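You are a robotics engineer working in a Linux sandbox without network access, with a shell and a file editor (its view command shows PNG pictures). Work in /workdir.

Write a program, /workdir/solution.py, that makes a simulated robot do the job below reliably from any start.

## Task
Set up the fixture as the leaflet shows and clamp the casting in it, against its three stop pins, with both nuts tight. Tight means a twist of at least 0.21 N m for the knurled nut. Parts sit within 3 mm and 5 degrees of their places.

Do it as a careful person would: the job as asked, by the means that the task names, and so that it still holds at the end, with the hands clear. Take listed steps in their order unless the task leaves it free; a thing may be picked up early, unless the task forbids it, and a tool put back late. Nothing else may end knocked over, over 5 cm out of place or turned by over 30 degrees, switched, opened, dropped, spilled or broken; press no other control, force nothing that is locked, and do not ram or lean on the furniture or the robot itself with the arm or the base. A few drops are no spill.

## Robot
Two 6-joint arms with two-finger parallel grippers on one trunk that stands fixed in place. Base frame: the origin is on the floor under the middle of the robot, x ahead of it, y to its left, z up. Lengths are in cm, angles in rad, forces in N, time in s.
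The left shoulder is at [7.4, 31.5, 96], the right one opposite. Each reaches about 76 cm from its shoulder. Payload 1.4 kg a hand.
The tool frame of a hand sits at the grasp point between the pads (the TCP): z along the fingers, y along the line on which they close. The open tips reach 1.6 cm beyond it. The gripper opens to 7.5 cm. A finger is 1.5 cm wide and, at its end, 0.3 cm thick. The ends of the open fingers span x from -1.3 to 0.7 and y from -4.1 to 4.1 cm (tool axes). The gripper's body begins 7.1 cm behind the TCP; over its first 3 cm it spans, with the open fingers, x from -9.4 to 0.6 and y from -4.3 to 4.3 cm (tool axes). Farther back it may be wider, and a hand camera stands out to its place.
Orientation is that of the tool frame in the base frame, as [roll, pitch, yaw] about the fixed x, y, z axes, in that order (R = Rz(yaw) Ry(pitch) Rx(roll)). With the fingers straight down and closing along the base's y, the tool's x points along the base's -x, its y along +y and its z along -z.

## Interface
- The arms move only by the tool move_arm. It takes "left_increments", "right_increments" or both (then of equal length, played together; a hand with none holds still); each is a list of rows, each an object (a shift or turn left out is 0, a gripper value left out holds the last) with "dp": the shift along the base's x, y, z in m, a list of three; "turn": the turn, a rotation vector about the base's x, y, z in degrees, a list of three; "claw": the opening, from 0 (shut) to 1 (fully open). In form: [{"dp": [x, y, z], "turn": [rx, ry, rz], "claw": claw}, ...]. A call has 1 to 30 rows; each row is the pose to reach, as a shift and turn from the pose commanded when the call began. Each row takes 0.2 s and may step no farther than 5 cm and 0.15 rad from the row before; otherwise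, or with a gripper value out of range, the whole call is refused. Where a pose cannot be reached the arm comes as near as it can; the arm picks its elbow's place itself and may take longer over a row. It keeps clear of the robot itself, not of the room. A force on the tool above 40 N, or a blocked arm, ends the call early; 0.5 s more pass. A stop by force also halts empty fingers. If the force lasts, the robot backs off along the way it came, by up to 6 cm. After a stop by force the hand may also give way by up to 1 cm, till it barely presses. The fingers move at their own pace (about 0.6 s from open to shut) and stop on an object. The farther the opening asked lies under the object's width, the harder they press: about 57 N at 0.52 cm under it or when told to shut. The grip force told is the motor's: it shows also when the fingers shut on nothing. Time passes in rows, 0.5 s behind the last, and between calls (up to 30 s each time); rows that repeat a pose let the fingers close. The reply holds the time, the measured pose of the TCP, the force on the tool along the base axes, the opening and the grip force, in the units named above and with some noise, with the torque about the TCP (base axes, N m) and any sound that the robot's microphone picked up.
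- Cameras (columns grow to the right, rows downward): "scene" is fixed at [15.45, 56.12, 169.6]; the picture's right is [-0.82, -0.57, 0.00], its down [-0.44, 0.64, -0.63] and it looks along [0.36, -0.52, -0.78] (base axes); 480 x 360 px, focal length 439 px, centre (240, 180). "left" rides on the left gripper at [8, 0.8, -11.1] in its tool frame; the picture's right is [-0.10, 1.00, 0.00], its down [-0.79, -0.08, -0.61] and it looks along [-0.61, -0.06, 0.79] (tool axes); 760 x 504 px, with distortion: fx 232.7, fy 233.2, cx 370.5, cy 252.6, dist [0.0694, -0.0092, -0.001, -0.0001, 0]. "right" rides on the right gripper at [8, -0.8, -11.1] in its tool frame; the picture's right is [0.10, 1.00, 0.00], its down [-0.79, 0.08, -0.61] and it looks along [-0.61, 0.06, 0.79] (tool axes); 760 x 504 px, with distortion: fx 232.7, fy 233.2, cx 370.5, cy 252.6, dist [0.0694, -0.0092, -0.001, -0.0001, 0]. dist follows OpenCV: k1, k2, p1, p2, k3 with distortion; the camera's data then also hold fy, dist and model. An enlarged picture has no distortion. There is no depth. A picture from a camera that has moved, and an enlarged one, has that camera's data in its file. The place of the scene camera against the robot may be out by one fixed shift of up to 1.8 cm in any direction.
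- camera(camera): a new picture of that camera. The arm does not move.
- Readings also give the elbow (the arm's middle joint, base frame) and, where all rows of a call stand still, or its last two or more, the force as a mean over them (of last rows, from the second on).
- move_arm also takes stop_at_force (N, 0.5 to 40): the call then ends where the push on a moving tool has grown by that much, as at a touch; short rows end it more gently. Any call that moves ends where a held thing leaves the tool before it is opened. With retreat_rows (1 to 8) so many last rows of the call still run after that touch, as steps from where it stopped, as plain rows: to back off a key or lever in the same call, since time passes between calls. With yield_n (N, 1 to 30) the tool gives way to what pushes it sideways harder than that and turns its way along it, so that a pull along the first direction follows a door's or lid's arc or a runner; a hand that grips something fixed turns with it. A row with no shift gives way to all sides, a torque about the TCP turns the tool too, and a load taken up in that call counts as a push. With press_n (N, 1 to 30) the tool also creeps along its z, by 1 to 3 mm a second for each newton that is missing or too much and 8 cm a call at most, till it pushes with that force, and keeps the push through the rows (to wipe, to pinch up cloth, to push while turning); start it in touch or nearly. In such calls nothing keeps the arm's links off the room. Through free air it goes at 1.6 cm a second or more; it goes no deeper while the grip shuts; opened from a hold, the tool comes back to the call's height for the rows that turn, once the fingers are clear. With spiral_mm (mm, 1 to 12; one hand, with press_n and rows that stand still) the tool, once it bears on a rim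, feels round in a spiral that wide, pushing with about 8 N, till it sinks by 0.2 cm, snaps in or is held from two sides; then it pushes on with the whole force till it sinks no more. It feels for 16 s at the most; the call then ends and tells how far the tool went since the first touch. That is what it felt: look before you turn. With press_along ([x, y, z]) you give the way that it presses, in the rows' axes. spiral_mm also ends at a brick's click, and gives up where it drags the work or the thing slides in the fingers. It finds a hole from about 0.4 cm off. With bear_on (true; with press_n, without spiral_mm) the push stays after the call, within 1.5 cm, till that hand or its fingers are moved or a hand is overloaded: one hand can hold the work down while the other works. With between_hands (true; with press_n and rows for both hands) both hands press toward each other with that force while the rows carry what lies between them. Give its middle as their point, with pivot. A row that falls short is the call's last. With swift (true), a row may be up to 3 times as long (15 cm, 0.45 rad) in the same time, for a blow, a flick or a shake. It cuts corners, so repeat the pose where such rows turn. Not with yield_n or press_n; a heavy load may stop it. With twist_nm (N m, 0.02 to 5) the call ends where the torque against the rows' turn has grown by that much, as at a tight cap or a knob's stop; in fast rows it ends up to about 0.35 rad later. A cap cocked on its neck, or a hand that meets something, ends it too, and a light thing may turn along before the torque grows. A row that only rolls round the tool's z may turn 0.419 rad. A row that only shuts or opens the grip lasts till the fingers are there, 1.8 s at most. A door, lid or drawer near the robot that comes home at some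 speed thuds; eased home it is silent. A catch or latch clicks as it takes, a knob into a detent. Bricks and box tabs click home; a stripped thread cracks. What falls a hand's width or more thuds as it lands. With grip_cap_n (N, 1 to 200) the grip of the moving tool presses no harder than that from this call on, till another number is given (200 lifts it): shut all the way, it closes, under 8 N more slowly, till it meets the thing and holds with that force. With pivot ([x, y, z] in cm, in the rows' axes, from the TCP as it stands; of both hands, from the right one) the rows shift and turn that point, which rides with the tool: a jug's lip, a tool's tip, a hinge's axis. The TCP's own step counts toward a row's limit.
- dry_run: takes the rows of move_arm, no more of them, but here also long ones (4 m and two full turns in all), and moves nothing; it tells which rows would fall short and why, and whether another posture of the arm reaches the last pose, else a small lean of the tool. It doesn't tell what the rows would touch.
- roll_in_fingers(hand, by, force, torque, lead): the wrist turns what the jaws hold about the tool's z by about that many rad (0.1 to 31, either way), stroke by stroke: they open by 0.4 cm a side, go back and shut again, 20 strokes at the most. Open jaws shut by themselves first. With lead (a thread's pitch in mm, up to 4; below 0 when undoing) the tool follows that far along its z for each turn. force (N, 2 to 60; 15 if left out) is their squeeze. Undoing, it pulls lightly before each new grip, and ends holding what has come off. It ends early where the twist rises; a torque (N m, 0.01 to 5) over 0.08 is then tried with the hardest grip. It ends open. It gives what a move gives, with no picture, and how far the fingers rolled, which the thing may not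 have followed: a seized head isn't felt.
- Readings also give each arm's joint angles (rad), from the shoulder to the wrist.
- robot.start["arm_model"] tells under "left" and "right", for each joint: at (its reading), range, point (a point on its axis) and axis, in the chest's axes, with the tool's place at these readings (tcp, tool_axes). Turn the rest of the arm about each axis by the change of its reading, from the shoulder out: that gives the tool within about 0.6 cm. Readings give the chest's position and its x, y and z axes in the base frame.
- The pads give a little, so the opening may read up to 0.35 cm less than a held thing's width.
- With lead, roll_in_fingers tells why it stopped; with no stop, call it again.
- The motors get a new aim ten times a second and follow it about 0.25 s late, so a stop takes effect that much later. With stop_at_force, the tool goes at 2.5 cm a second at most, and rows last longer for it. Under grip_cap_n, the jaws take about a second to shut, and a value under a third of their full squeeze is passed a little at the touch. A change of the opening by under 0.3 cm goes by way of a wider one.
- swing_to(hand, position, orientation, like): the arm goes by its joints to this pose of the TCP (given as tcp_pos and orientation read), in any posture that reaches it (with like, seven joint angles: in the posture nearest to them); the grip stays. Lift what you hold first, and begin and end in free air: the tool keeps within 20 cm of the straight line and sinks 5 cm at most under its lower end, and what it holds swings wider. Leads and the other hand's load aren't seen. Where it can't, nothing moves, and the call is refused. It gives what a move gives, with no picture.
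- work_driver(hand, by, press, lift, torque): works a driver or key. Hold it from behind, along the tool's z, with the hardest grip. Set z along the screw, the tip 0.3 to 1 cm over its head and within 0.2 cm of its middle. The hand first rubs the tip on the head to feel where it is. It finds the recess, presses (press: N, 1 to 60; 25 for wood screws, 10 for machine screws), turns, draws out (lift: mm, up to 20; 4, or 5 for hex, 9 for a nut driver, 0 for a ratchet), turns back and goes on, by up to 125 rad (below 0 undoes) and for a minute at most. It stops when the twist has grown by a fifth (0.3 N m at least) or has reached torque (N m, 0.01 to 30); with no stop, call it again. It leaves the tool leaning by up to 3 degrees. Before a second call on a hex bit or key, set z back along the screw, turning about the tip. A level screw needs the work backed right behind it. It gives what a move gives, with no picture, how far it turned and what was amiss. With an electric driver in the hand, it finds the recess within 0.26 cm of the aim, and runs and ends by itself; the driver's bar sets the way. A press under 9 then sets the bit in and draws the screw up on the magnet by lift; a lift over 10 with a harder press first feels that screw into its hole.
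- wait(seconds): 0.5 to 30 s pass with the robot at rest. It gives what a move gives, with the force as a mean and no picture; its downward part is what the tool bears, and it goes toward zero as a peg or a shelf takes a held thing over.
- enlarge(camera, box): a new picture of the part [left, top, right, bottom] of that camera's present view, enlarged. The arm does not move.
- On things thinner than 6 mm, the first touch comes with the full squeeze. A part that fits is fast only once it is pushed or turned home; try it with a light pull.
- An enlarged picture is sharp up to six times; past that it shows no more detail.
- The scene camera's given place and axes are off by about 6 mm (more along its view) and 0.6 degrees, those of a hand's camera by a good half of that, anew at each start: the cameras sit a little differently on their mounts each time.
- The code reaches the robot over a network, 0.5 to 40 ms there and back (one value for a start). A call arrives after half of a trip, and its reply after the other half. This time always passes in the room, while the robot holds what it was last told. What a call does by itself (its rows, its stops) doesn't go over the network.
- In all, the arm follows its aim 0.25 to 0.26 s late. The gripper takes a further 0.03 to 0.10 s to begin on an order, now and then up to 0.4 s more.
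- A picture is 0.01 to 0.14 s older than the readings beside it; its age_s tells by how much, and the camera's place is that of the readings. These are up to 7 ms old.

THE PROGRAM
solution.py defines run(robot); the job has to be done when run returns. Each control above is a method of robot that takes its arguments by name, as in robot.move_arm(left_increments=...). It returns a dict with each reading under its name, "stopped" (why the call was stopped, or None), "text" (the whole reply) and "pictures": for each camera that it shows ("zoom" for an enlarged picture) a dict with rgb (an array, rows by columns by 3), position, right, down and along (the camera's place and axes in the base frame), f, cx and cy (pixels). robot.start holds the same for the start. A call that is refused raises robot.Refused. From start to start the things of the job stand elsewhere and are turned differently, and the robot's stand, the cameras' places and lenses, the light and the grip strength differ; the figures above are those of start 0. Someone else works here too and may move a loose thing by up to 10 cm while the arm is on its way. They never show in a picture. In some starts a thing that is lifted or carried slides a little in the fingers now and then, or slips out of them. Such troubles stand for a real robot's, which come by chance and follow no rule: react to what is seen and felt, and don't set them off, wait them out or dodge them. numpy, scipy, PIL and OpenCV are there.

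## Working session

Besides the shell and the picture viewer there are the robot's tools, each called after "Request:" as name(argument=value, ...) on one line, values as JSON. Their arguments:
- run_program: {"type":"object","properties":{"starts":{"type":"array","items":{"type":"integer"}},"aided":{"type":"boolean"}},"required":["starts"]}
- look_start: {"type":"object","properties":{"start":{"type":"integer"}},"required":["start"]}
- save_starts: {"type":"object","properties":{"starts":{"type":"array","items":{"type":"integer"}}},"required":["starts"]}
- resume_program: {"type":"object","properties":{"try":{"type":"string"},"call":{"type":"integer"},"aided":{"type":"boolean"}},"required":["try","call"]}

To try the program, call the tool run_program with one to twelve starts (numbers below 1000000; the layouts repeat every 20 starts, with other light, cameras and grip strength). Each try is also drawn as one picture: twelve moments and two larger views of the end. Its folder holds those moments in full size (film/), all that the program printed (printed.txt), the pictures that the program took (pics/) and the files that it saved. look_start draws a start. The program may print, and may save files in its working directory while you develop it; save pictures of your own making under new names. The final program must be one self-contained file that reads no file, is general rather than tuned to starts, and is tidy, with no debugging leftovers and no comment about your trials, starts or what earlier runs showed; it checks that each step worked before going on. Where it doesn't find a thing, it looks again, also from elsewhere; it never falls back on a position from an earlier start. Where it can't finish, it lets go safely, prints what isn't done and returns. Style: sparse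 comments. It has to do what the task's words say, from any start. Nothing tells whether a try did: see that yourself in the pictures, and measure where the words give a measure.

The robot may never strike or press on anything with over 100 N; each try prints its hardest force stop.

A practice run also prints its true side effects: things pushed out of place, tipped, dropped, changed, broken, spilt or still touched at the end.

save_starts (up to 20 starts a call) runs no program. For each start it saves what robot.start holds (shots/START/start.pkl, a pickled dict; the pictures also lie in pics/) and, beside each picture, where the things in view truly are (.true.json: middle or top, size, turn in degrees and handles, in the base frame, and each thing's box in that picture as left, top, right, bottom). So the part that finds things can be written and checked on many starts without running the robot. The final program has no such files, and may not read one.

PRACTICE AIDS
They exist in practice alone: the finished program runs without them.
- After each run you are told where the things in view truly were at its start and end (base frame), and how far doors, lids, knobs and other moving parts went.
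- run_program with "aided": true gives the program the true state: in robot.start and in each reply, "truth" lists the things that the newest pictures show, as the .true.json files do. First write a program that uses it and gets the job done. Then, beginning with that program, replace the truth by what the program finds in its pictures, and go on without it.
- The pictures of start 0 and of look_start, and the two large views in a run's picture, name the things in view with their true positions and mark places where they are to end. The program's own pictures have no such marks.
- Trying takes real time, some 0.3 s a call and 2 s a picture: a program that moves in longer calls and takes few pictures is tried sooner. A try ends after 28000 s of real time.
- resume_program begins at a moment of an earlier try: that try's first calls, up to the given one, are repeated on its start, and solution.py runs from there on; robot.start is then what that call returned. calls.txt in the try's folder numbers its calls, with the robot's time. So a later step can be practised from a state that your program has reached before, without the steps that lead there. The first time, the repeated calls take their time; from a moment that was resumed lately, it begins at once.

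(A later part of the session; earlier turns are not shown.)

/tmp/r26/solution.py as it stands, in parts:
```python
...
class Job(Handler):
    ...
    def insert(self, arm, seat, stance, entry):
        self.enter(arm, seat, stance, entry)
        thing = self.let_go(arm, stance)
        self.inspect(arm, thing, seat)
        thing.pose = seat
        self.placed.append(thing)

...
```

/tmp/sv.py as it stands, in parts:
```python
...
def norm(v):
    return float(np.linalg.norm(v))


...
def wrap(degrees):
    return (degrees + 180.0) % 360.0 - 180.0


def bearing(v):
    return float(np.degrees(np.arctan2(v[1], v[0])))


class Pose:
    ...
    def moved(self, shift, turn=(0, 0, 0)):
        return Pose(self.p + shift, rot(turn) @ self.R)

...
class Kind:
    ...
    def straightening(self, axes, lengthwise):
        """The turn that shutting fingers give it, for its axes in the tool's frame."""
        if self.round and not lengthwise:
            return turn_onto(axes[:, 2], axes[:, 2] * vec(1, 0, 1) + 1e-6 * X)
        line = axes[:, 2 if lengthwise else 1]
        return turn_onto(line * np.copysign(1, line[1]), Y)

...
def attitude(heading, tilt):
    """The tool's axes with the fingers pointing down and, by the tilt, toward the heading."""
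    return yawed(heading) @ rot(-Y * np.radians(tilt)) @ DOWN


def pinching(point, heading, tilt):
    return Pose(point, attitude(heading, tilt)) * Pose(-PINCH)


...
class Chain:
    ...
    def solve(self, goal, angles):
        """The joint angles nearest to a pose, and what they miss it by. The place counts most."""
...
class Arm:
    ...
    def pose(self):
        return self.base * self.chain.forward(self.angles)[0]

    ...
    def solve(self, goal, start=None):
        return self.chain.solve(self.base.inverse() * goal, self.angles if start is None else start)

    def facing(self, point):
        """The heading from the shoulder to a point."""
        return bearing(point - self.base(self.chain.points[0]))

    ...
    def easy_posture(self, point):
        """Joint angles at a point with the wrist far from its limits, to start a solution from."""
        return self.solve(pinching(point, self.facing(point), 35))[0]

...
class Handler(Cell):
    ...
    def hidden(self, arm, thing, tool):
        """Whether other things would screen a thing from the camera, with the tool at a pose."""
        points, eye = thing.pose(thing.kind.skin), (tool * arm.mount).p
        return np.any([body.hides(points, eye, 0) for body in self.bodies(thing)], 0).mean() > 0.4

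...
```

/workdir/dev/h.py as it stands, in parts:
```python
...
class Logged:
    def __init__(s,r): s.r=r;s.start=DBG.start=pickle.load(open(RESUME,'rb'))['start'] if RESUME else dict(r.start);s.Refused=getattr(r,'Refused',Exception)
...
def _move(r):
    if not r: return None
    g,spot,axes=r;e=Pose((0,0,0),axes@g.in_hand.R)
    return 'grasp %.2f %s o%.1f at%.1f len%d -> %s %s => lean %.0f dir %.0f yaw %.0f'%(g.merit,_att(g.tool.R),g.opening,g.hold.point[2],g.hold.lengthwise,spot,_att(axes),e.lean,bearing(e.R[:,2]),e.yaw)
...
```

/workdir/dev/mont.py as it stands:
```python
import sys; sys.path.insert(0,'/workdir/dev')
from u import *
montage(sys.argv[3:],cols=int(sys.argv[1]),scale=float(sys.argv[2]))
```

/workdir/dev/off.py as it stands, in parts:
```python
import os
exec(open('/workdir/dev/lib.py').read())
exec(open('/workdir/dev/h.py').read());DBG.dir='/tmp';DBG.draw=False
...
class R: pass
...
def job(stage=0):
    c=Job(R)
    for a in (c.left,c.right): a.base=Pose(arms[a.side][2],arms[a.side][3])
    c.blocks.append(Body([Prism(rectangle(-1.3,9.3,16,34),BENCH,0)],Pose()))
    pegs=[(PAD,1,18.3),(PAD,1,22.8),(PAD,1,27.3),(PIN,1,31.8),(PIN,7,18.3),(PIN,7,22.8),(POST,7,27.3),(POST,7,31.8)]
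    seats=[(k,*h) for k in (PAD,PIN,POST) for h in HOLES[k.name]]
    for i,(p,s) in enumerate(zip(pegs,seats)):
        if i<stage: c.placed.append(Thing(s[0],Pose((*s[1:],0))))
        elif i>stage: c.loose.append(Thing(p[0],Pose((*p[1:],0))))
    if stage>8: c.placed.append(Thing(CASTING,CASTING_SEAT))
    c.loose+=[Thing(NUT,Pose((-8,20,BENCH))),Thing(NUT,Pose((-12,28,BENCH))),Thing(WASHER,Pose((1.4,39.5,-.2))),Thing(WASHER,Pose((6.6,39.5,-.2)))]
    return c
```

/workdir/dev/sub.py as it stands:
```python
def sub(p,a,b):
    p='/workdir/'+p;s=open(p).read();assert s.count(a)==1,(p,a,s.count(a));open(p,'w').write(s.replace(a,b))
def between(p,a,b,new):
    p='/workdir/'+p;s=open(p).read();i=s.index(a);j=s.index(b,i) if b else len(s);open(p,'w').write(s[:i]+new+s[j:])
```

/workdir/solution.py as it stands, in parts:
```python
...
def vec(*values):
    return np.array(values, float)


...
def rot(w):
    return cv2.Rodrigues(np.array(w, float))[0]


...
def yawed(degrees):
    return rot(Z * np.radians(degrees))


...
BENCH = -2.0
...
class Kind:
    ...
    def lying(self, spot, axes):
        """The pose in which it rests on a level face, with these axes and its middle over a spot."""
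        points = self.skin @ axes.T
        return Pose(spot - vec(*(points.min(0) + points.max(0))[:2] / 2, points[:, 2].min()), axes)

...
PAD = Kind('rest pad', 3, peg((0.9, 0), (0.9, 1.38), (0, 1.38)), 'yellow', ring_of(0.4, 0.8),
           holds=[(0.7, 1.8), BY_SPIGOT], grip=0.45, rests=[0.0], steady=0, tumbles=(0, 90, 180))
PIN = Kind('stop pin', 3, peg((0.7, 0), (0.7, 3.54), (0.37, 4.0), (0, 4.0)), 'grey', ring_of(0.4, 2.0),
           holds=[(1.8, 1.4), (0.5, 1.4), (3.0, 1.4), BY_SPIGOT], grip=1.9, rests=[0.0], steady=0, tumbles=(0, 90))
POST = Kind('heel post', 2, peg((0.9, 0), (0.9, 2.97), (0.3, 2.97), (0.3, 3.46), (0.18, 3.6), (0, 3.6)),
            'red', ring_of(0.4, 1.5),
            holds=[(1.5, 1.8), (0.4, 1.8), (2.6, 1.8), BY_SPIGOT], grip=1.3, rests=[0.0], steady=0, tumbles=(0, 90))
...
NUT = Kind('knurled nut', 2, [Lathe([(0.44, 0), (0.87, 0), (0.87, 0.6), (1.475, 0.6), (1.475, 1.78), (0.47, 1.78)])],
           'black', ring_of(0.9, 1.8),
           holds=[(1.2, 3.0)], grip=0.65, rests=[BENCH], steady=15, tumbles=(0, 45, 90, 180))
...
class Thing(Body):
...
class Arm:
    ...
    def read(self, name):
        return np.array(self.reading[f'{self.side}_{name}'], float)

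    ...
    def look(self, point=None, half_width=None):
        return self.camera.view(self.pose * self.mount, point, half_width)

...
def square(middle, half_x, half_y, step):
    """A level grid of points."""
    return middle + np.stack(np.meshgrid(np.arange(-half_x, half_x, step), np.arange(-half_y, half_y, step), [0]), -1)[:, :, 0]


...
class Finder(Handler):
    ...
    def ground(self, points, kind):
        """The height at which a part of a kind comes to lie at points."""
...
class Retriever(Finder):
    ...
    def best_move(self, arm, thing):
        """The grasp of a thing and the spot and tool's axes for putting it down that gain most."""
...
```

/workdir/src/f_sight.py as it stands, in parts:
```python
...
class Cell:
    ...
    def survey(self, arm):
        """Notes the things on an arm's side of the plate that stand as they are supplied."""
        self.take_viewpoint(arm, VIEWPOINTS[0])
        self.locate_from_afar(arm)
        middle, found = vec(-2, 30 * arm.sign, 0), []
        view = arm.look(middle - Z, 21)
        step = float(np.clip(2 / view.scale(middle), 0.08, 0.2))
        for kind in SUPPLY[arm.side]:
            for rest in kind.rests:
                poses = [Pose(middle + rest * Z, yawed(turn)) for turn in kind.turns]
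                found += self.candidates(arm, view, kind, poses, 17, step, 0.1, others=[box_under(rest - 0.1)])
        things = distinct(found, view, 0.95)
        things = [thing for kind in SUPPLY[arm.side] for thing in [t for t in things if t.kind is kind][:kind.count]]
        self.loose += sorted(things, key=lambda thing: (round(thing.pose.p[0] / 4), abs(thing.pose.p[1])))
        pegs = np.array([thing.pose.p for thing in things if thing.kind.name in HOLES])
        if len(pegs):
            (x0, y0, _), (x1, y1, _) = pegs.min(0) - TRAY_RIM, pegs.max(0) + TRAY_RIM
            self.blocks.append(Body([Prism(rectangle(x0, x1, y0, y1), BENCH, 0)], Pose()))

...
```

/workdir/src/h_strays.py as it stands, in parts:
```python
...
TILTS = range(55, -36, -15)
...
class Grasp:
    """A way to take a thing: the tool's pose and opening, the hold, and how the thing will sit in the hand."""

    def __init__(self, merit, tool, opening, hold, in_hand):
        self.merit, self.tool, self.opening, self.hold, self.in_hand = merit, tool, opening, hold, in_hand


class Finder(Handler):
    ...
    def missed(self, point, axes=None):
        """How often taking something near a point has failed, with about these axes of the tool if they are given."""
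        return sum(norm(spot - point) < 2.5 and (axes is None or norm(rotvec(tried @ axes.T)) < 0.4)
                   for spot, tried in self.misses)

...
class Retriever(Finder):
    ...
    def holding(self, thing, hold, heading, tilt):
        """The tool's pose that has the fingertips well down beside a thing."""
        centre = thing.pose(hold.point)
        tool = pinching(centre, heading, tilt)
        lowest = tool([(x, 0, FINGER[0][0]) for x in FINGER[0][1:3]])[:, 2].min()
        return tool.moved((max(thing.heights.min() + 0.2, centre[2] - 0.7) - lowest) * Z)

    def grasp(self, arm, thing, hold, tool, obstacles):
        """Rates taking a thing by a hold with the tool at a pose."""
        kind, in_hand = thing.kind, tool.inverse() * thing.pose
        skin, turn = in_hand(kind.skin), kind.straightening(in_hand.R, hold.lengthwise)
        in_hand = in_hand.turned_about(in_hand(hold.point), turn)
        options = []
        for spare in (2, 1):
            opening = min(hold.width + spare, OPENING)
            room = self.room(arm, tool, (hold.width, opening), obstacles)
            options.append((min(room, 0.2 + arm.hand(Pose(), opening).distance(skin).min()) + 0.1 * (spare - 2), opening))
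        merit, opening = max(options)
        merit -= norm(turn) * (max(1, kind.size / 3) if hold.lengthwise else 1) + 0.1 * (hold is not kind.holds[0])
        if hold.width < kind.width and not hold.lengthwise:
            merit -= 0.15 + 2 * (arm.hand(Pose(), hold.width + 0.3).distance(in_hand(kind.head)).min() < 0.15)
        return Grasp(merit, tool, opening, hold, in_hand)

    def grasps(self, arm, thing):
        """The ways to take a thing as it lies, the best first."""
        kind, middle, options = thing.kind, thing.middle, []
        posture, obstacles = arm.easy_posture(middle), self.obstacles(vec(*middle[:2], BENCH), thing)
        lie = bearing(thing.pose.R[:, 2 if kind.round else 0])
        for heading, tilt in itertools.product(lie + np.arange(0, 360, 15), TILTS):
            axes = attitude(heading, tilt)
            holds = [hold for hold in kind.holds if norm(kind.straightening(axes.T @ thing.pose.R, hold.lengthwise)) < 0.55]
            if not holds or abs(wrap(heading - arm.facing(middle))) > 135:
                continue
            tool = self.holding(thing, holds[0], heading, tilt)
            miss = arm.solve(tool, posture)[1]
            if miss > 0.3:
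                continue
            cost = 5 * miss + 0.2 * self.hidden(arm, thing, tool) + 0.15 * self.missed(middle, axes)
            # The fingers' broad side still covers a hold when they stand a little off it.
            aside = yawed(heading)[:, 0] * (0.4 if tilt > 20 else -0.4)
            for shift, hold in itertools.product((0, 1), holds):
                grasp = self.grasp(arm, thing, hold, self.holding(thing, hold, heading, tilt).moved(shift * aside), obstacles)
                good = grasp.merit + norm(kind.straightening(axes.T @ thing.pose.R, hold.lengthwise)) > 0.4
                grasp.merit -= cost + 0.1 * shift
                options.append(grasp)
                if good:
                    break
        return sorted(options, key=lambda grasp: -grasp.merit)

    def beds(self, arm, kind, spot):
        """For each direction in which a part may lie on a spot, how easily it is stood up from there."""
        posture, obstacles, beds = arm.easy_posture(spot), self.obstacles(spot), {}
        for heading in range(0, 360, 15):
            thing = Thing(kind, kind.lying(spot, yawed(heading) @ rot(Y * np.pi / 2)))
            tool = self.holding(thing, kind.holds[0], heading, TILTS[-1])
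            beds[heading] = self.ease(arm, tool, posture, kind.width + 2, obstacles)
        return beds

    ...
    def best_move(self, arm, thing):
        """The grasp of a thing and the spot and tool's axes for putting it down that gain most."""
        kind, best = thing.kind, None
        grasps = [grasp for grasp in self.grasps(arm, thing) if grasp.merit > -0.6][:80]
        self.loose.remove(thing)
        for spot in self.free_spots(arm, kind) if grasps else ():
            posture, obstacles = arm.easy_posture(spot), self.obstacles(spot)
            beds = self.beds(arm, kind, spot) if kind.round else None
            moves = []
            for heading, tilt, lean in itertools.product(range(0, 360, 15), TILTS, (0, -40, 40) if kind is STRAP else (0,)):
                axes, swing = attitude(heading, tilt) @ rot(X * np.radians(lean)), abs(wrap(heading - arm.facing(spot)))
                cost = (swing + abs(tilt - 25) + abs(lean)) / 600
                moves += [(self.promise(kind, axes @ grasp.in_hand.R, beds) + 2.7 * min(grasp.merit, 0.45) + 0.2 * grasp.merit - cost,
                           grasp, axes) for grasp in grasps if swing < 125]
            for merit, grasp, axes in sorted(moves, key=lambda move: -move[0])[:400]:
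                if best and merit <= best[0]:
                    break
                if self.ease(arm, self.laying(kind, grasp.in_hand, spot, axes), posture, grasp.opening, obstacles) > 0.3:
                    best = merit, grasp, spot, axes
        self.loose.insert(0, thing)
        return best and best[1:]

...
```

View /tmp/m.png

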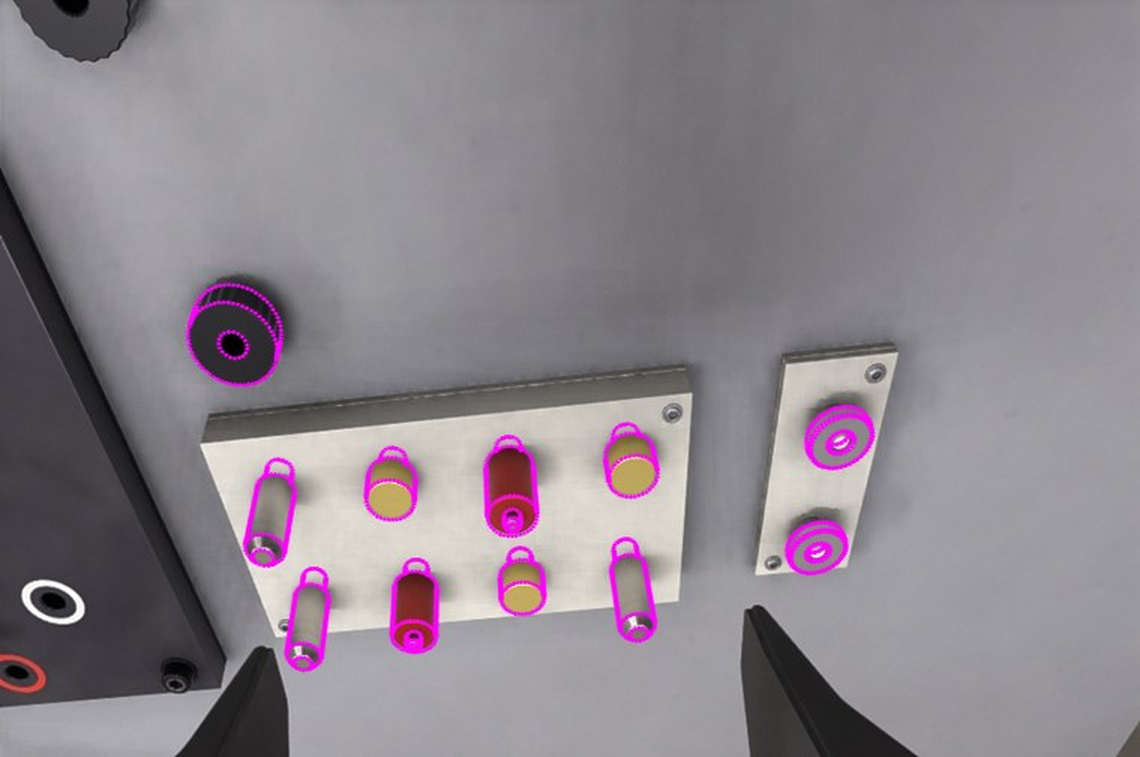

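```bash
cd /workdir; python3 - <<'E'
import sys;sys.path.insert(0,'/workdir/dev')
from sub import *
sub('src/f_sight.py',"view = arm.look(middle - Z, 21)","view = arm.look(middle - vec(2.5, 0, 1), 22.5)")
E
dev/mk.sh dev/h.py dev/x12.py; python3 - <<'E'
import pickle,numpy as np,time
g={};exec(compile(open('/workdir/solution.py').read(),'s','exec'),g)
E
cat > /tmp/t9.py <<'E'
exec(open('/workdir/dev/off.py').read())
c=job(4)
for p,tip,yaw,k in (((9.75,19,BENCH),90,0,PIN),((10.6,19,BENCH),90,30,PIN),((16,31.7,BENCH),90,70,PIN),((4,14.2,BENCH),90,90,PIN),((-8,26,BENCH),90,0,PAD),((-8,26,BENCH),90,10,POST),((4,25,0),90,0,PAD),((10,25,BENCH),90,0,PAD),((10,25,BENCH),90,0,POST)):
    t=Thing(k,k.lying(vec(*p),yawed(yaw)@rot(X*np.radians(tip))));c.loose.insert(0,t)
    t0=time.time();r=c.best_move(c.left,t);print(k.name,p,yaw,'%.1f'%(time.time()-t0),_move(r));c.loose.remove(t)
print(c.ground(square(vec(0,12,0),3,6,1.5),NUT))
E
python3 /tmp/t9.py
```

```text
stop pin (9.75, 19, -2.0) 0 3.0 None
stop pin (10.6, 19, -2.0) 30 5.5 grasp -0.46 h-60 t40 l0 o3.4 at1.8 len0 -> [-8.00 30.00 -2.00] h90 t40 l0 => lean 90 dir 90 yaw 180
stop pin (16, 31.7, -2.0) 70 5.2 grasp 0.58 h-20 t40 l0 o3.4 at1.8 len0 -> [-8.00 30.00 -2.00] h90 t40 l0 => lean 90 dir 90 yaw 180
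stop pin (4, 14.2, -2.0) 90 9.1 grasp 0.39 h-90 t25 l0 o7.4 at1.3 len1 -> [-8.00 30.00 -2.00] h0 t25 l0 => lean 90 dir 90 yaw 180
rest pad (-8, 26, -2.0) 0 12.9 grasp 0.60 h90 t25 l0 o3.8 at0.7 len0 -> [-8.00 30.00 -2.00] h-75 t25 l0 => lean 90 dir 105 yaw -165
heel post (-8, 26, -2.0) 10 15.6 grasp 0.60 h100 t25 l0 o3.8 at1.5 len0 -> [-8.00 30.00 -2.00] h-75 t25 l0 => lean 90 dir 105 yaw -165
rest pad (4, 25, 0) 0 12.9 grasp 0.13 h-105 t-35 l0 o2.8 at0.7 len0 -> [-8.00 38.00 -2.00] h15 t55 l0 => lean 0 dir -165 yaw 105
rest pad (10, 25, -2.0) 0 6.3 grasp -0.43 h0 t25 l0 o4.8 at-0.0 len1 -> [-8.00 38.00 -2.00] h15 t25 l0 => lean 90 dir -75 yaw 15
heel post (10, 25, -2.0) 0 8.5 grasp -0.40 h0 t25 l0 o7.0 at1.1 len1 -> [-8.00 38.00 -2.00] h15 t25 l0 => lean 90 dir -75 yaw 15
[[ 0.00  0.00  0.00  0.00]
 [ 0.00  0.00  0.00  0.00]
 [ 0.00  0.00  0.00  0.00]
 [ 0.00  0.00  0.00  0.00]
 [ 0.00  0.00  0.00  0.00]
 [-2.00 -2.00 -2.00 -2.00]
 [-2.00 -2.00 -2.00 -2.00]
 [-2.00 -2.00  0.00  0.00]]
```

```bash
cd /workdir; python3 - <<'E'
import sys;sys.path.insert(0,'/workdir/dev')
from sub import *
F='src/h_strays.py'
between(F,'    def grasps(','    def beds(','''    def reaching(self, arm, thing, heading, tilt, posture):
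        """The tilt at which the arm reaches a thing, raised by a little if that helps."""
        for tilt in range(tilt, tilt + 15, 4):
            miss = arm.solve(self.holding(thing, thing.kind.holds[0], heading, tilt), posture)[1]
            if not 0.2 < miss < 4 or tilt < 0:
                break
        return tilt if miss < 0.2 else None

    def grasps(self, arm, thing):
        """The ways to take a thing as it lies, the best first."""
        kind, middle, options = thing.kind, thing.middle, []
        posture, obstacles = arm.easy_posture(middle), self.obstacles(vec(*middle[:2], BENCH), thing)
        lie = bearing(thing.pose.R[:, 2 if kind.round else 0])
        for heading, tilt in itertools.product(lie + np.arange(0, 360, 15), TILTS):
            axes = attitude(heading, tilt)
            holds = [hold for hold in kind.holds if norm(kind.straightening(axes.T @ thing.pose.R, hold.lengthwise)) < 0.55]
            if not holds or abs(wrap(heading - arm.facing(middle))) > 135:
                continue
            tilt = self.reaching(arm, thing, heading, tilt, posture)
            if tilt is None:
                continue
            cost = 0.2 * self.hidden(arm, thing, pinching(middle, heading, tilt)) + 0.15 * self.missed(middle, axes)
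            # The fingers' broad side still covers a hold when they stand a little off it.
            aside = yawed(heading)[:, 0] * (0.45 if tilt > 20 else -0.45)
            for shift, hold in itertools.product((0, 1), holds):
                grasp = self.grasp(arm, thing, hold, self.holding(thing, hold, heading, tilt).moved(shift * aside), obstacles)
                grasp.merit -= cost + 0.1 * shift
                options.append(grasp)
                if grasp.room > 0.55:
                    break
        return sorted(options, key=lambda grasp: -grasp.merit)

''')
sub(F,'''    def __init__(self, merit, tool, opening, hold, in_hand):
        self.merit, self.tool, self.opening, self.hold, self.in_hand = merit, tool, opening, hold, in_hand
''','''    def __init__(self, merit, room, tool, opening, hold, in_hand):
        self.merit, self.room, self.tool, self.opening, self.hold, self.in_hand = merit, room, tool, opening, hold, in_hand
''')
sub(F,'''        merit, opening = max(options)
        merit -= norm(turn)''','''        room, opening = max(options)
        merit = room - norm(turn)''')
sub(F,"if hold.lengthwise else 1) + 0.1 * (hold is not","if hold.lengthwise else 1) - 0.1 * (hold is not")
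sub(F,"return Grasp(merit, tool,","return Grasp(merit, room, tool,")
sub(F,"if grasp.merit > -0.6]","if grasp.merit > -1]")
E
sed -i 's/rectangle(-1.3,9.3,16,34)/rectangle(-1.05,8.97,16,34.1)/' dev/off.py; python3 /tmp/t9.py | head -9; dev/mk.sh dev/h.py dev/x12.py
```

```text
stop pin (9.75, 19, -2.0) 0 8.1 grasp -0.32 h0 t22 l0 o7.4 at1.3 len1 -> [-8.00 38.00 -2.00] h15 t25 l0 => lean 90 dir -75 yaw 15
stop pin (10.6, 19, -2.0) 30 8.9 grasp -0.19 h-60 t33 l0 o2.4 at3.0 len0 -> [-8.00 30.00 -2.00] h90 t25 l0 => lean 98 dir 90 yaw 180
stop pin (16, 31.7, -2.0) 70 7.7 grasp 0.58 h-20 t40 l0 o3.4 at1.8 len0 -> [-8.00 30.00 -2.00] h90 t40 l0 => lean 90 dir 90 yaw 180
stop pin (4, 14.2, -2.0) 90 13.3 grasp 0.39 h-90 t25 l0 o7.4 at1.3 len1 -> [-8.00 30.00 -2.00] h0 t25 l0 => lean 90 dir 90 yaw 180
rest pad (-8, 26, -2.0) 0 12.6 grasp 0.60 h90 t25 l0 o3.8 at0.7 len0 -> [-8.00 30.00 -2.00] h-75 t25 l0 => lean 90 dir 105 yaw -165
heel post (-8, 26, -2.0) 10 16.2 grasp 0.60 h100 t25 l0 o3.8 at1.5 len0 -> [-8.00 30.00 -2.00] h-75 t25 l0 => lean 90 dir 105 yaw -165
rest pad (4, 25, 0) 0 12.5 grasp 0.13 h-105 t-35 l0 o2.8 at0.7 len0 -> [-8.00 38.00 -2.00] h15 t55 l0 => lean 0 dir -165 yaw 105
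rest pad (10, 25, -2.0) 0 7.8 grasp -0.05 h0 t22 l0 o4.8 at-0.0 len1 -> [-8.00 38.00 -2.00] h15 t25 l0 => lean 90 dir -75 yaw 15
heel post (10, 25, -2.0) 0 8.7 grasp -0.08 h0 t22 l0 o7.0 at1.1 len1 -> [-8.00 38.00 -2.00] h15 t25 l0 => lean 90 dir -75 yaw 15
```

Request:
run_program(starts=[1,9], aided=true)

```text
start 1: the program ran to its end; ended at 618 s after 278 calls; force stops 0; side effects: none; picture: runs/029_start1/film.png
truly, at the start (base frame, cm): rest pad middle [53.3, 31.7, 76.0], turned -90.0 degrees; rest pad middle [53.3, 22.7, 76.0], turned -90.0 degrees; rest pad middle [58.7, 27.2, 76.0], turned -90.0 degrees; stop pin middle [58.7, 31.7, 77.3], turned -90.0 degrees; stop pin middle [58.8, 18.3, 77.3], turned -90.0 degrees; stop pin middle [53.3, 18.3, 77.3], turned -90.0 degrees; heel post middle [53.3, 27.2, 77.1], turned -90.0 degrees; heel post middle [58.7, 22.8, 77.1], turned -90.0 degrees; master casting middle [51.5, -24.6, 76.3], turned -96.0 degrees; strap clamp middle [55.9, -38.0, 76.2], turned -96.0 degrees; thick washer middle [53.4, 39.5, 76.1], turned -90.0 degrees; strap clamp middle [56.4, -43.2, 76.2], turned -83.0 degrees; thick washer middle [58.6, 39.5, 76.1], turned -90.0 degrees; knurled nut middle [38.4, 16.5, 74.9], turned -114.0 degrees; knurled nut middle [45.2, 22.1, 74.9], turned -111.0 degrees
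truly, at the end (base frame, cm): rest pad middle [52.3, 31.6, 77.4], turned -90.0 degrees; rest pad middle [53.4, 20.4, 77.4], turned -90.0 degrees; rest pad middle [55.4, 13.8, 75.4], turned -42.0 degrees; stop pin middle [64.6, 30.2, 74.7], turned 133.0 degrees; stop pin middle [49.8, 14.0, 74.7], turned 70.0 degrees; stop pin middle [55.5, 18.1, 76.7], turned -112.0 degrees; heel post middle [65.4, 21.1, 74.9], turned 136.0 degrees; heel post middle [54.5, 8.7, 76.9], turned 172.0 degrees; master casting middle [51.5, -24.6, 76.3], turned -96.0 degrees; strap clamp middle [55.9, -38.0, 76.2], turned -96.0 degrees; thick washer middle [53.4, 39.5, 76.1], turned -90.0 degrees; strap clamp middle [56.4, -43.2, 76.2], turned -83.0 degrees; thick washer middle [58.6, 39.5, 76.1], turned -90.0 degrees; knurled nut middle [38.4, 16.5, 74.9], turned -114.0 degrees; knurled nut middle [45.2, 22.1, 74.9], turned -111.0 degrees; leaflet middle [85.2, -9.9, 87.3], turned -79.0 degrees

start 9: the program ran to its end; ended at 608 s after 307 calls; force stops 0; side effects: none; picture: runs/029_start9/film.png
truly, at the start (base frame, cm): rest pad middle [53.3, 31.7, 76.0], turned -90.0 degrees; rest pad middle [53.3, 22.7, 76.0], turned -90.0 degrees; rest pad middle [58.7, 27.2, 76.0], turned -90.0 degrees; stop pin middle [58.7, 31.7, 77.3], turned -90.0 degrees; stop pin middle [58.8, 18.3, 77.3], turned -90.0 degrees; stop pin middle [53.3, 18.3, 77.3], turned -90.0 degrees; heel post middle [53.3, 27.2, 77.1], turned -90.0 degrees; heel post middle [58.7, 22.8, 77.1], turned -90.0 degrees; master casting middle [56.7, -23.3, 76.3], turned -95.0 degrees; strap clamp middle [56.8, -39.7, 76.2], turned -90.0 degrees; thick washer middle [50.6, 39.9, 74.9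], turned -89.0 degrees; strap clamp middle [56.0, -43.5, 76.2], turned -90.0 degrees; thick washer middle [56.5, 39.8, 75.1], turned -94.0 degrees; knurled nut middle [43.2, 31.5, 74.9], turned -101.0 degrees; knurled nut middle [44.9, 19.9, 74.9], turned -95.0 degrees
truly, at the end (base frame, cm): rest pad middle [53.3, 31.7, 76.0], turned -90.0 degrees; rest pad middle [53.3, 22.7, 76.0], turned -90.0 degrees; rest pad middle [58.7, 27.2, 76.0], turned -90.0 degrees; stop pin middle [58.7, 31.7, 77.3], turned -90.0 degrees; stop pin middle [58.7, 18.2, 77.3], turned -91.0 degrees; stop pin middle [53.3, 18.3, 77.3], turned -90.0 degrees; heel post middle [53.3, 27.2, 77.1], turned -90.0 degrees; heel post middle [58.7, 22.8, 77.1], turned -90.0 degrees; master casting middle [51.3, 0.5, 78.3], turned -90.0 degrees; strap clamp middle [39.2, -23.6, 75.1], turned 12.0 degrees; thick washer middle [64.1, 17.7, 75.2], turned 151.0 degrees; strap clamp middle [47.1, -19.8, 74.6], turned 1.0 degrees; thick washer middle [41.5, 2.2, 76.3], turned -32.0 degrees; knurled nut middle [47.0, 12.1, 76.9], turned -126.0 degrees; knurled nut middle [61.0, 14.1, 75.5], turned 173.0 degrees; leaflet middle [82.5, -7.5, 87.3], turned -89.0 degrees
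```

```bash
cd /workdir; for s in 1 9; do grep "SCENE\|NOVEL\|TRUTH\|VIEW\|DROP\|TROUBLE\|survey" runs/029_start$s/dbg.txt | sed 's/array//g' | cut -c1-230; echo; done
```

```text
011  survey 12.63 casting [ -3.48 -28.60  -2.20] lean0 yaw-6; strap [  1.35 -36.90  -0.43] lean0 yaw-6; strap [  1.74 -42.09  -0.42] lean0 yaw7
020  survey 12.12 casting [ -3.48 -28.60  -2.20] lean0 yaw-6; strap [  1.35 -36.90  -0.43] lean0 yaw-6; strap [  1.74 -42.09  -0.42] lean0 yaw7; knurled nut [-13.60  16.47  -1.99] lean0 yaw0; knurled nut [-6.77 22.10 -1.98] lean0 
022 SCENE 0.9 582 [ 2.04 -1.17 -0.82 -0.12  0.68  0.02]
034 DROP stop pin [  0.74  18.15   5.12] 44
042 NOVEL 13.17 [23, 24, 25] [  3.75  18.75   0.60] [ 24.00 -10.00  -1.40] [14.75 -0.25 -1.40] [19.25 -4.75 -1.40] [  1.28  18.22   1.29]
043 TRUTH stop pin (([  3.50,  18.00,   0.70]), 90, -106.0) [0.8, 34.8, 21.5, 27.7, 2.3]
044 VIEW None 1.35 (([-0.01, -0.31,  0.24]), 92, 90)
047 VIEW 0 1.39 (([-0.11,  0.15,  0.21]), 89, 90)
050 VIEW 35 0.74 (([ 0.18,  0.19, -0.24]), 90, 90)
053 VIEW -35 1.42 (([ 0.10, -0.07, -0.11]), 89, 90)
066 DROP stop pin [  6.01  18.52   2.51] 32
074 NOVEL 13.46 [55, 56, 57] [  3.25  18.75   0.60] [14.75 37.00 -1.40] [16.50 15.75 -1.40] [25.75 43.50 -1.40] [  6.80  18.21   1.29]
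075 TRUTH stop pin (([  5.80,  18.50,   2.70]), 0, -90.0) [3.3, 21.0, 11.8, 32.2, 1.8]
076 VIEW None 1.47 (([-0.02,  0.08, -0.03]), 1, 0)
079 VIEW 0 1.7 (([ 0.07,  0.02,  0.08]), 0, 0)
082 VIEW 35 1.66 (([ 0.12,  0.01, -0.16]), 0, 0)
085 VIEW -35 0.81 (([-1.92, -2.76, -1.89]), 90, 0)
098 DROP stop pin [  6.30  31.88   5.19] 35
106 NOVEL 12.49 [87, 88, 89] [12.50 29.75 -1.40] [15.75 37.50 -1.40] [25.75 43.25 -1.40] [25.75 37.00 -1.40] [  6.80  31.73   1.28]
107 TRUTH stop pin (([12.60, 30.20, -1.30]), 90, 133.0) [0.5, 8.0, 18.5, 14.8, 6.5]
108 VIEW None 1.49 (([ 0.06,  0.22, -0.14]), 89, 90)
111 VIEW 0 1.35 (([ 0.14,  0.09,  0.28]), 89, 90)
114 VIEW 35 1.52 (([ 0.27,  0.16,  0.28]), 89, 90)
117 VIEW -35 1.39 (([ 0.27,  0.06, -0.08]), 87, 90)
129 DROP rest pad [  2.18  20.49  11.21] 32
136 NOVEL 15.93 [119, 120, 121] [  1.75  20.00   0.60] [13.75 37.50 -1.40] [25.75 43.25 -1.40] [25.75  0.50 -1.40] [ 1.27 22.73 -0.01]
137 TRUTH rest pad (([  1.40,  20.50,   1.40]), 0, -90.0) [1.0, 21.2, 33.4, 31.6, 2.6]
138 VIEW None 1.46 (([ 0.02, -0.04, -0.06]), 1, 0)
141 VIEW 0 1.56 (([ 0.02,  0.02, -0.11]), 3, 0)
144 VIEW 35 1.55 (([ 0.13,  0.03, -0.17]), 3, 0)
147 VIEW -35 1.46 (([ 0.07, -0.10, -0.19]), 3, 0)
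160 DROP rest pad [  0.57  31.86   5.67] 32
168 NOVEL 13.19 [149, 150, 151] [14.50 38.25 -1.40] [25.75 43.75 -1.40] [ 25.75 -10.25  -1.40] [ 7.25  6.75  0.60] [ 1.28 31.73 -0.01]
169 TRUTH rest pad (([  0.30,  31.60,   1.40]), 0, -90.0) [15.9, 28.3, 49.1, 25.8, 1.7]
170 VIEW None 1.5 (([-0.04, -0.09,  0.02]), 1, 0)
173 VIEW 0 1.59 (([ 0.01,  0.19, -0.13]), 2, 0)
176 VIEW 35 1.55 (([ 0.09,  0.29, -0.15]), 1, 0)
179 VIEW -35 1.45 (([ 0.63, -0.46, -1.59]), 3, 0)
192 DROP rest pad [  3.59  17.23   9.98] 17
200 NOVEL 14.28 [181, 182, 183] [ 3.25 14.25 -1.40] [ 25.75 -12.00  -1.40] [12.50  1.25 -1.40] [ 8.25  5.00  0.60] [ 6.73 27.23 -0.01]
201 TRUTH rest pad (([ 3.40, 13.80, -0.60]), 180, -42.0) [0.9, 34.1, 15.5, 10.1, 13.9]
202 VIEW None 0.72 (([-0.33,  0.46, -0.51]), 71, 180)
205 VIEW 0 1.55 (([ 0.01, -0.01, -0.03]), 179, 180)
208 VIEW 35 1.51 (([ 0.06, -0.01, -0.09]), 179, 180)
211 VIEW -35 1.45 (([ 0.01, -0.06, -0.03]), 179, 180)
223 DROP heel post [  6.91  19.53  11.02] 41
230 NOVEL 15.0 [213, 214, 215] [13.00 20.00 -1.40] [  6.50  18.50   0.60] [-4.00 14.75 -1.40] [  6.75  23.50   0.60] [  1.32  27.23   1.09]
231 TRUTH heel post (([13.40, 21.10, -1.10]), 90, 136.0) [1.2, 7.6, 18.5, 7.3, 13.7]
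232 VIEW None 1.54 (([-0.02,  0.07, -0.08]), 91, 90)
235 VIEW 0 1.48 (([ 0.13,  0.08, -0.18]), 89, 90)
238 VIEW 35 0 None
241 VIEW -35 1.36 (([ 0.03,  0.17,  0.19]), 90, 90)
259 DROP heel post [  2.82  15.60  10.18] 32
267 NOVEL 14.81 [243, 244, 245] [ 2.00  8.75  0.60] [  3.25  22.75   0.60] [ 25.75 -10.25  -1.40] [16.25 37.00 -1.40] [  6.82  22.72   1.09]
268 TRUTH heel post (([ 2.50,  8.70,  0.90]), 90, 172.0) [0.6, 14.1, 30.1, 31.5, 14.7]
269 VIEW None 1.45 (([ 0.03,  0.09, -0.14]), 90, 90)
272 VIEW 0 1.41 (([ 0.01, -0.01,  0.02]), 90, 90)
275 VIEW 35 1.38 (([-0.00, -0.05,  0.13]), 91, 90)
278 VIEW -35 1.45 (([-0.01,  0.03,  0.02]), 91, 90)

011  survey 10.8 casting [  5.10 -29.56  -2.16] lean2 yaw-4; strap [  5.84 -40.93  -0.43] lean0 yaw0; strap [  5.23 -44.73  -0.43] lean0 yaw0
020  survey 11.66 casting [  5.10 -29.56  -2.16] lean2 yaw-4; strap [  5.84 -40.93  -0.43] lean0 yaw0; strap [  5.23 -44.73  -0.43] lean0 yaw0; knurled nut [-7.06 19.95 -2.00] lean0 yaw0; knurled nut [-8.75 31.52 -1.97] lean0 yaw-
022 SCENE 0.85 549 [ 0.65 -0.41 -0.05 -0.45  0.28  0.91]
045 NOVEL 13.18 [23, 24, 25] [ -2.75 -21.75  -1.40] [ -3.25 -35.50  -1.40] [ 10.00   1.75   0.60] [ 25.75 -13.50  -1.40] [  5.31 -27.09  -0.25]
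046 TRUTH casting (([ -1.90, -27.00,   0.70]), 3, -76.0) [5.7, 8.9, 31.1, 30.8, 7.3]
047 VIEW None 1.28 (([ 0.85, -3.32, -1.20]), 2, 3)
050 VIEW 0 1.52 (([ 1.81, -3.00, -0.28]), 4, 3)
053 VIEW 35 1.35 (([ 1.61, -3.03, -0.36]), 4, 3)
056 VIEW -35 1.5 (([ 0.65, -2.55, -0.38]), 3, 3)
125 DROP washer [  6.82  16.05  12.42] 35
132 NOVEL 10.6 [84, 85, 86] [12.75  0.25 -1.40] [  6.50  16.50   0.60] [ 25.75 -12.00  -1.40] [17.00 34.75 -1.40] [-1.48 39.83 -0.90]
133 TRUTH washer (([  6.80,  16.20,   0.30]), 0, -90.0) [17.1, 0.5, 34.0, 21.2, 25.1]
134 VIEW None 1.34 (([ 0.78, -1.01, -1.87]), 1, 0)
137 VIEW 0 1.53 (([-0.05,  0.04,  0.05]), 0, 0)
140 VIEW 35 1.37 (([ 0.13, -0.04, -0.03]), 0, 0)
143 VIEW -35 1.43 (([-0.05, -0.00,  0.02]), 0, 0)
164 DROP washer [-7.24  3.27 10.78] 17
172 NOVEL 10.24 [145, 146, 147] [-10.50   2.00   0.60] [14.25  1.50 -1.40] [ 25.75 -10.75  -1.40] [20.75 -6.50 -1.40] [  3.76  39.46   0.10]
173 TRUTH washer (([-10.50,   2.20,   0.30]), 0, -32.0) [0.4, 24.8, 38.5, 32.5, 39.9]
174 VIEW None 1.46 (([ 0.03, -0.03,  0.01]), 0, 0)
177 VIEW 0 1.67 (([ 0.00, -0.05,  0.00]), 1, 0)
180 VIEW 35 1.69 (([-0.01, -0.04,  0.03]), 1, 0)
183 VIEW -35 1.69 (([-0.02, -0.05,  0.03]), 1, 0)
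195 DROP knurled nut [  4.00   9.27  11.88] 35
202 NOVEL 8.89 [185, 186, 187] [ 9.00 14.50 -1.40] [-8.25 22.00 -1.40] [17.75 34.00 -1.40] [25.75 37.75 -1.40] [-7.06 19.95 -1.11]
203 TRUTH knurled nut (([ 9.00, 14.10, -0.50]), 90, 173.0) [1.0, 19.0, 21.8, 29.0, 17.1]
204 VIEW None 1.29 (([-0.00, -0.00,  0.01]), 90, 90)
207 VIEW 0 0.96 (([-1.85,  0.71,  2.13]), 90, 90)
210 VIEW 35 1.22 (([ 0.55,  0.08, -0.40]), 91, 90)
213 VIEW -35 0.96 (([ 0.08, -0.51, -0.03]), 87, 90)
225 DROP knurled nut [-5.21 12.38 10.91] 8
232 NOVEL 8.83 [215, 216, 217] [-4.75 11.50  0.60] [-10.00  33.25  -1.40] [ 25.75 -11.75  -1.40] [12.25  0.75 -1.40] [-8.76 31.52 -1.08]
233 TRUTH knurled nut (([-5.00, 12.10,  0.90]), 0, -126.0) [0.7, 21.9, 39.0, 20.8, 19.9]
234 VIEW None 1.62 (([ 0.01,  0.07,  0.10]), 1, 0)
237 VIEW 0 1.26 (([-0.12, -0.04,  0.18]), 2, 0)
240 VIEW 35 1.25 (([-0.08, -0.06,  0.13]), 2, 0)
243 VIEW -35 1.35 (([-0.01, -0.78, -0.09]), 1, 0)
255 DROP strap [ -4.24 -13.50  10.22] 26
263 NOVEL 9.67 [245, 246, 247] [-13.75 -23.25  -1.40] [  8.25 -39.00  -1.40] [ 19.50 -34.25  -1.40] [18.25  0.75 -1.40] [  5.85 -40.93   0.17]
264 TRUTH strap (([-12.80, -23.60,  -0.90]), 90, 12.0) [1.1, 26.1, 34.0, 39.5, 25.5]
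265 VIEW None 1.66 (([ 0.10, -0.14, -0.25]), 91, 90)
268 VIEW 0 1.83 (([ 0.08,  0.41, -0.15]), 90, 90)
271 VIEW 35 1.76 (([ 0.05,  0.24, -0.19]), 90, 90)
274 VIEW -35 1.58 (([ 0.15,  0.18, -0.35]), 90, 90)
288 DROP strap [ -5.53 -11.05  10.48] 20
296 NOVEL 9.18 [276, 277, 278] [ -5.25 -19.25  -1.40] [  4.25 -42.50  -1.40] [25.75 16.00 -1.40] [ 8.50 -2.75  0.60] [  5.23 -44.73   0.17]
297 TRUTH strap (([ -4.90, -19.80,  -1.40]), 0, 1.0) [0.7, 24.5, 47.1, 21.8, 27.0]
298 VIEW None 1.85 (([-0.03, -0.05, -0.09]), 1, 0)
301 VIEW 0 1.72 (([ 0.05,  0.52, -0.26]), 1, 0)
304 VIEW 35 1.63 (([ 0.00,  0.12, -0.27]), 1, 0)
307 VIEW -35 1.71 (([-0.08,  0.05, -0.16]), 2, 0)
```

```bash
cd /workdir; for r in 029_start1 029_start9 027_start9; do head -12 runs/$r/dbg.txt | cut -c1-170; done; python3 dev/mont.py 3 0.8 runs/029_start1/o_0{07,10,11}.jpg runs/029_start9/o_0{07,10,11}.jpg; ls runs/029_start1 | head -30
```

```text
002   travel l [ 0.03 -0.04 -0.21  0.27  0.58 -0.00] elb 2.04 fr [ 0.08  0.20  0.00  0.00  0.10  0.07] [ 0.21  0.62  0.45  0.42  0.29  0.26]
004   travel r [-0.04 -0.00 -0.02  0.39  0.09  0.33] elb 1.54 fr [-0.07 -0.02  0.01 -0.00 -0.12 -0.09] [ 0.34  0.82  0.46  0.42  0.28  0.39]
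005  cal r True 0.9 120 [ 0.28 -0.08 -0.07  0.00  0.07  0.09]
007   travel r [ 0.02 -0.33 -0.05 -0.61  0.05 -0.35] elb 0.78 fr [-0.13 -0.02  0.02  0.04 -0.02 -0.10] [ 0.29  0.82  0.45  0.39  0.34  0.38]
008  reg r True 0.93 524 [-1.66 -1.03 -0.57  0.49  2.59  1.37]
009   travel r [-0.02  0.23 -0.19 -0.08  0.46  0.16] elb 1.53 fr [-0.05  0.13  0.01  0.07  0.04 -0.02] [ 0.24  0.71  0.45  0.38  0.30  0.33]
010  reg r False 0.13 104 [ 0.00  0.00  0.00  0.00  0.00  0.00]
010  reg r False 0.11 88 [ 0.00  0.00  0.00  0.00  0.00  0.00]
010  reg r False 0.2 161 [ 0.00  0.00  0.00  0.00  0.00  0.00]
011  survey 12.63 casting [ -3.48 -28.60  -2.20] lean0 yaw-6; strap [  1.35 -36.90  -0.43] lean0 yaw-6; strap [  1.74 -42.09  -0.42] lean0 yaw7
012   travel r [ 0.14  0.10 -0.10  0.18  0.13  0.43] elb 2.03 fr [-0.03  0.27  0.01  0.01 -0.06 -0.10] [ 0.25  0.65  0.45  0.34  0.24  0.28]
013   travel l [ 0.29 -0.01  0.23 -0.06 -0.67 -0.39] elb 1.55 fr [ 0.07  0.21 -0.05 -0.02  0.06 -0.01] [ 0.21  0.63  0.50  0.44  0.26  0.18]
002   travel l [ 0.05  0.07 -0.14  0.59  0.10  0.01] elb 2.03 fr [ 0.09  0.08  0.02 -0.03  0.12  0.01] [ 0.35  0.74  0.47  0.44  0.28  0.33]
004   travel r [-0.00  0.08 -0.09 -0.16  0.08 -0.02] elb 1.54 fr [ 0.07  0.04  0.01 -0.01  0.07  0.07] [ 0.22  0.76  0.46  0.43  0.32  0.26]
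005  cal r True 0.83 104 [-0.23  0.00  0.27 -0.10 -0.14  0.08]
007   travel r [ 0.27  0.05  0.27 -0.41  0.36 -0.31] elb 0.73 fr [ 0.04  0.08 -0.07 -0.01  0.14  0.10] [ 0.19  0.80  0.52  0.43  0.37  0.29]
008  reg r True 0.85 414 [-0.02 -1.05  0.35 -0.53 -3.09 -0.73]
009   travel r [-0.02 -0.02 -0.04 -0.02  0.32  0.28] elb 1.54 fr [ 0.02  0.19 -0.10  0.05  0.10  0.02] [ 0.21  0.73  0.49  0.48  0.40  0.34]
010  reg r False 0.15 124 [ 0.00  0.00  0.00  0.00  0.00  0.00]
010  reg r False 0.13 106 [ 0.00  0.00  0.00  0.00  0.00  0.00]
010  reg r False 0.16 127 [ 0.00  0.00  0.00  0.00  0.00  0.00]
011  survey 10.8 casting [  5.10 -29.56  -2.16] lean2 yaw-4; strap [  5.84 -40.93  -0.43] lean0 yaw0; strap [  5.23 -44.73  -0.43] lean0 yaw0
012   travel r [-0.08 -0.00 -0.15 -0.19  0.43 -0.50] elb 2.04 fr [ 0.09  0.26 -0.09  0.07  0.19  0.09] [ 0.25  0.69  0.50  0.49  0.35  0.30]
013   travel l [ 0.17 -0.10  0.20 -0.15 -0.43 -0.10] elb 1.54 fr [ 0.12  0.08 -0.03 -0.03  0.08  0.01] [ 0.32  0.73  0.51  0.44  0.25  0.33]
000 STEP finding the plate and the parts 0.0 0.09
002   travel r [-0.01  0.04 -0.03 -0.05 -0.05  0.37] elb 1.53 fr [ 0.03 -0.03  0.02 -0.02 -0.01 -0.09] [ 0.25  0.82  0.46  0.44  0.39  0.39]
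004   travel l [ 0.10  0.29  0.22  0.46 -0.51  0.26] elb 1.54 fr [-0.08 -0.12 -0.01 -0.01  0.12 -0.04] [ 0.21  0.70  0.46  0.43  0.28  0.29]
005   travel r [-0.01  0.07  0.01  0.05 -0.04 -0.01] elb 1.54 fr [ 0.06 -0.03  0.02 -0.02 -0.01 -0.06] [ 0.29  0.82  0.46  0.44  0.39  0.37]
006  cal r True 0.88 111 [-0.22  0.01  0.27 -0.11 -0.15  0.10]
008   travel r [ 0.25 -0.12  0.23 -0.44  0.32 -0.33] elb 0.71 fr [ 0.00 -0.24  0.10 -0.02  0.06 -0.08] [ 0.25  0.64  0.40  0.44  0.44  0.36]
009  reg r True 0.86 413 [ 0.01 -1.08  0.31 -0.46 -3.03 -0.76]
010   travel r [ 0.13  0.04 -0.19  0.21  0.32 -0.09] elb 1.54 fr [-0.02 -0.04  0.06 -0.02 -0.02 -0.05] [ 0.26  0.52  0.38  0.44  0.49  0.34]
011  reg r False 0.14 115 [ 0.00  0.00  0.00  0.00  0.00  0.00]
011  reg r False 0.14 113 [ 0.00  0.00  0.00  0.00  0.00  0.00]
011  reg r False 0.15 124 [ 0.00  0.00  0.00  0.00  0.00  0.00]
012  survey 12.97 casting [  5.07 -29.60  -2.18] lean2 yaw-4; strap [  5.76 -40.94  -0.43] lean0 yaw-0; strap [  5.14 -44.73  -0.44] lean0 yaw0
calls.txt
dbg.txt
film
film.png
log.pkl
o_005.jpg
o_008.jpg
o_010.jpg
o_011.jpg
o_014.jpg
o_017.jpg
o_019.jpg
o_020.jpg
o_022.jpg
o_027.jpg
o_029.jpg
o_038.jpg
o_039.jpg
o_044.jpg
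o_046.jpg
o_047.jpg
o_049.jpg
o_050.jpg
o_052.jpg
o_053.jpg
o_059.jpg
o_061.jpg
o_070.jpg
o_071.jpg
o_076.jpgTraceback (most recent call last):
  File "/workdir/dev/mont.py", line 3, in <module>
    montage(sys.argv[3:],cols=int(sys.argv[1]),scale=float(sys.argv[2]))
    ~~~~~~~^^^^^^^^^^^^^^^^^^^^^^^^^^^^^^^^^^^^^^^^^^^^^^^^^^^^^^^^^^^^^
  File "/workdir/dev/u.py", line 17, in montage
    ims=[Image.open(f).convert('RGB') if isinstance(f,str) else Image.fromarray(f) for f in fs]
         ~~~~~~~~~~^^^
    fp = builtins.open(filename, "rb")
FileNotFoundError: [Errno 2] No such file or directory: 'runs/029_start1/o_007.jpg'
```

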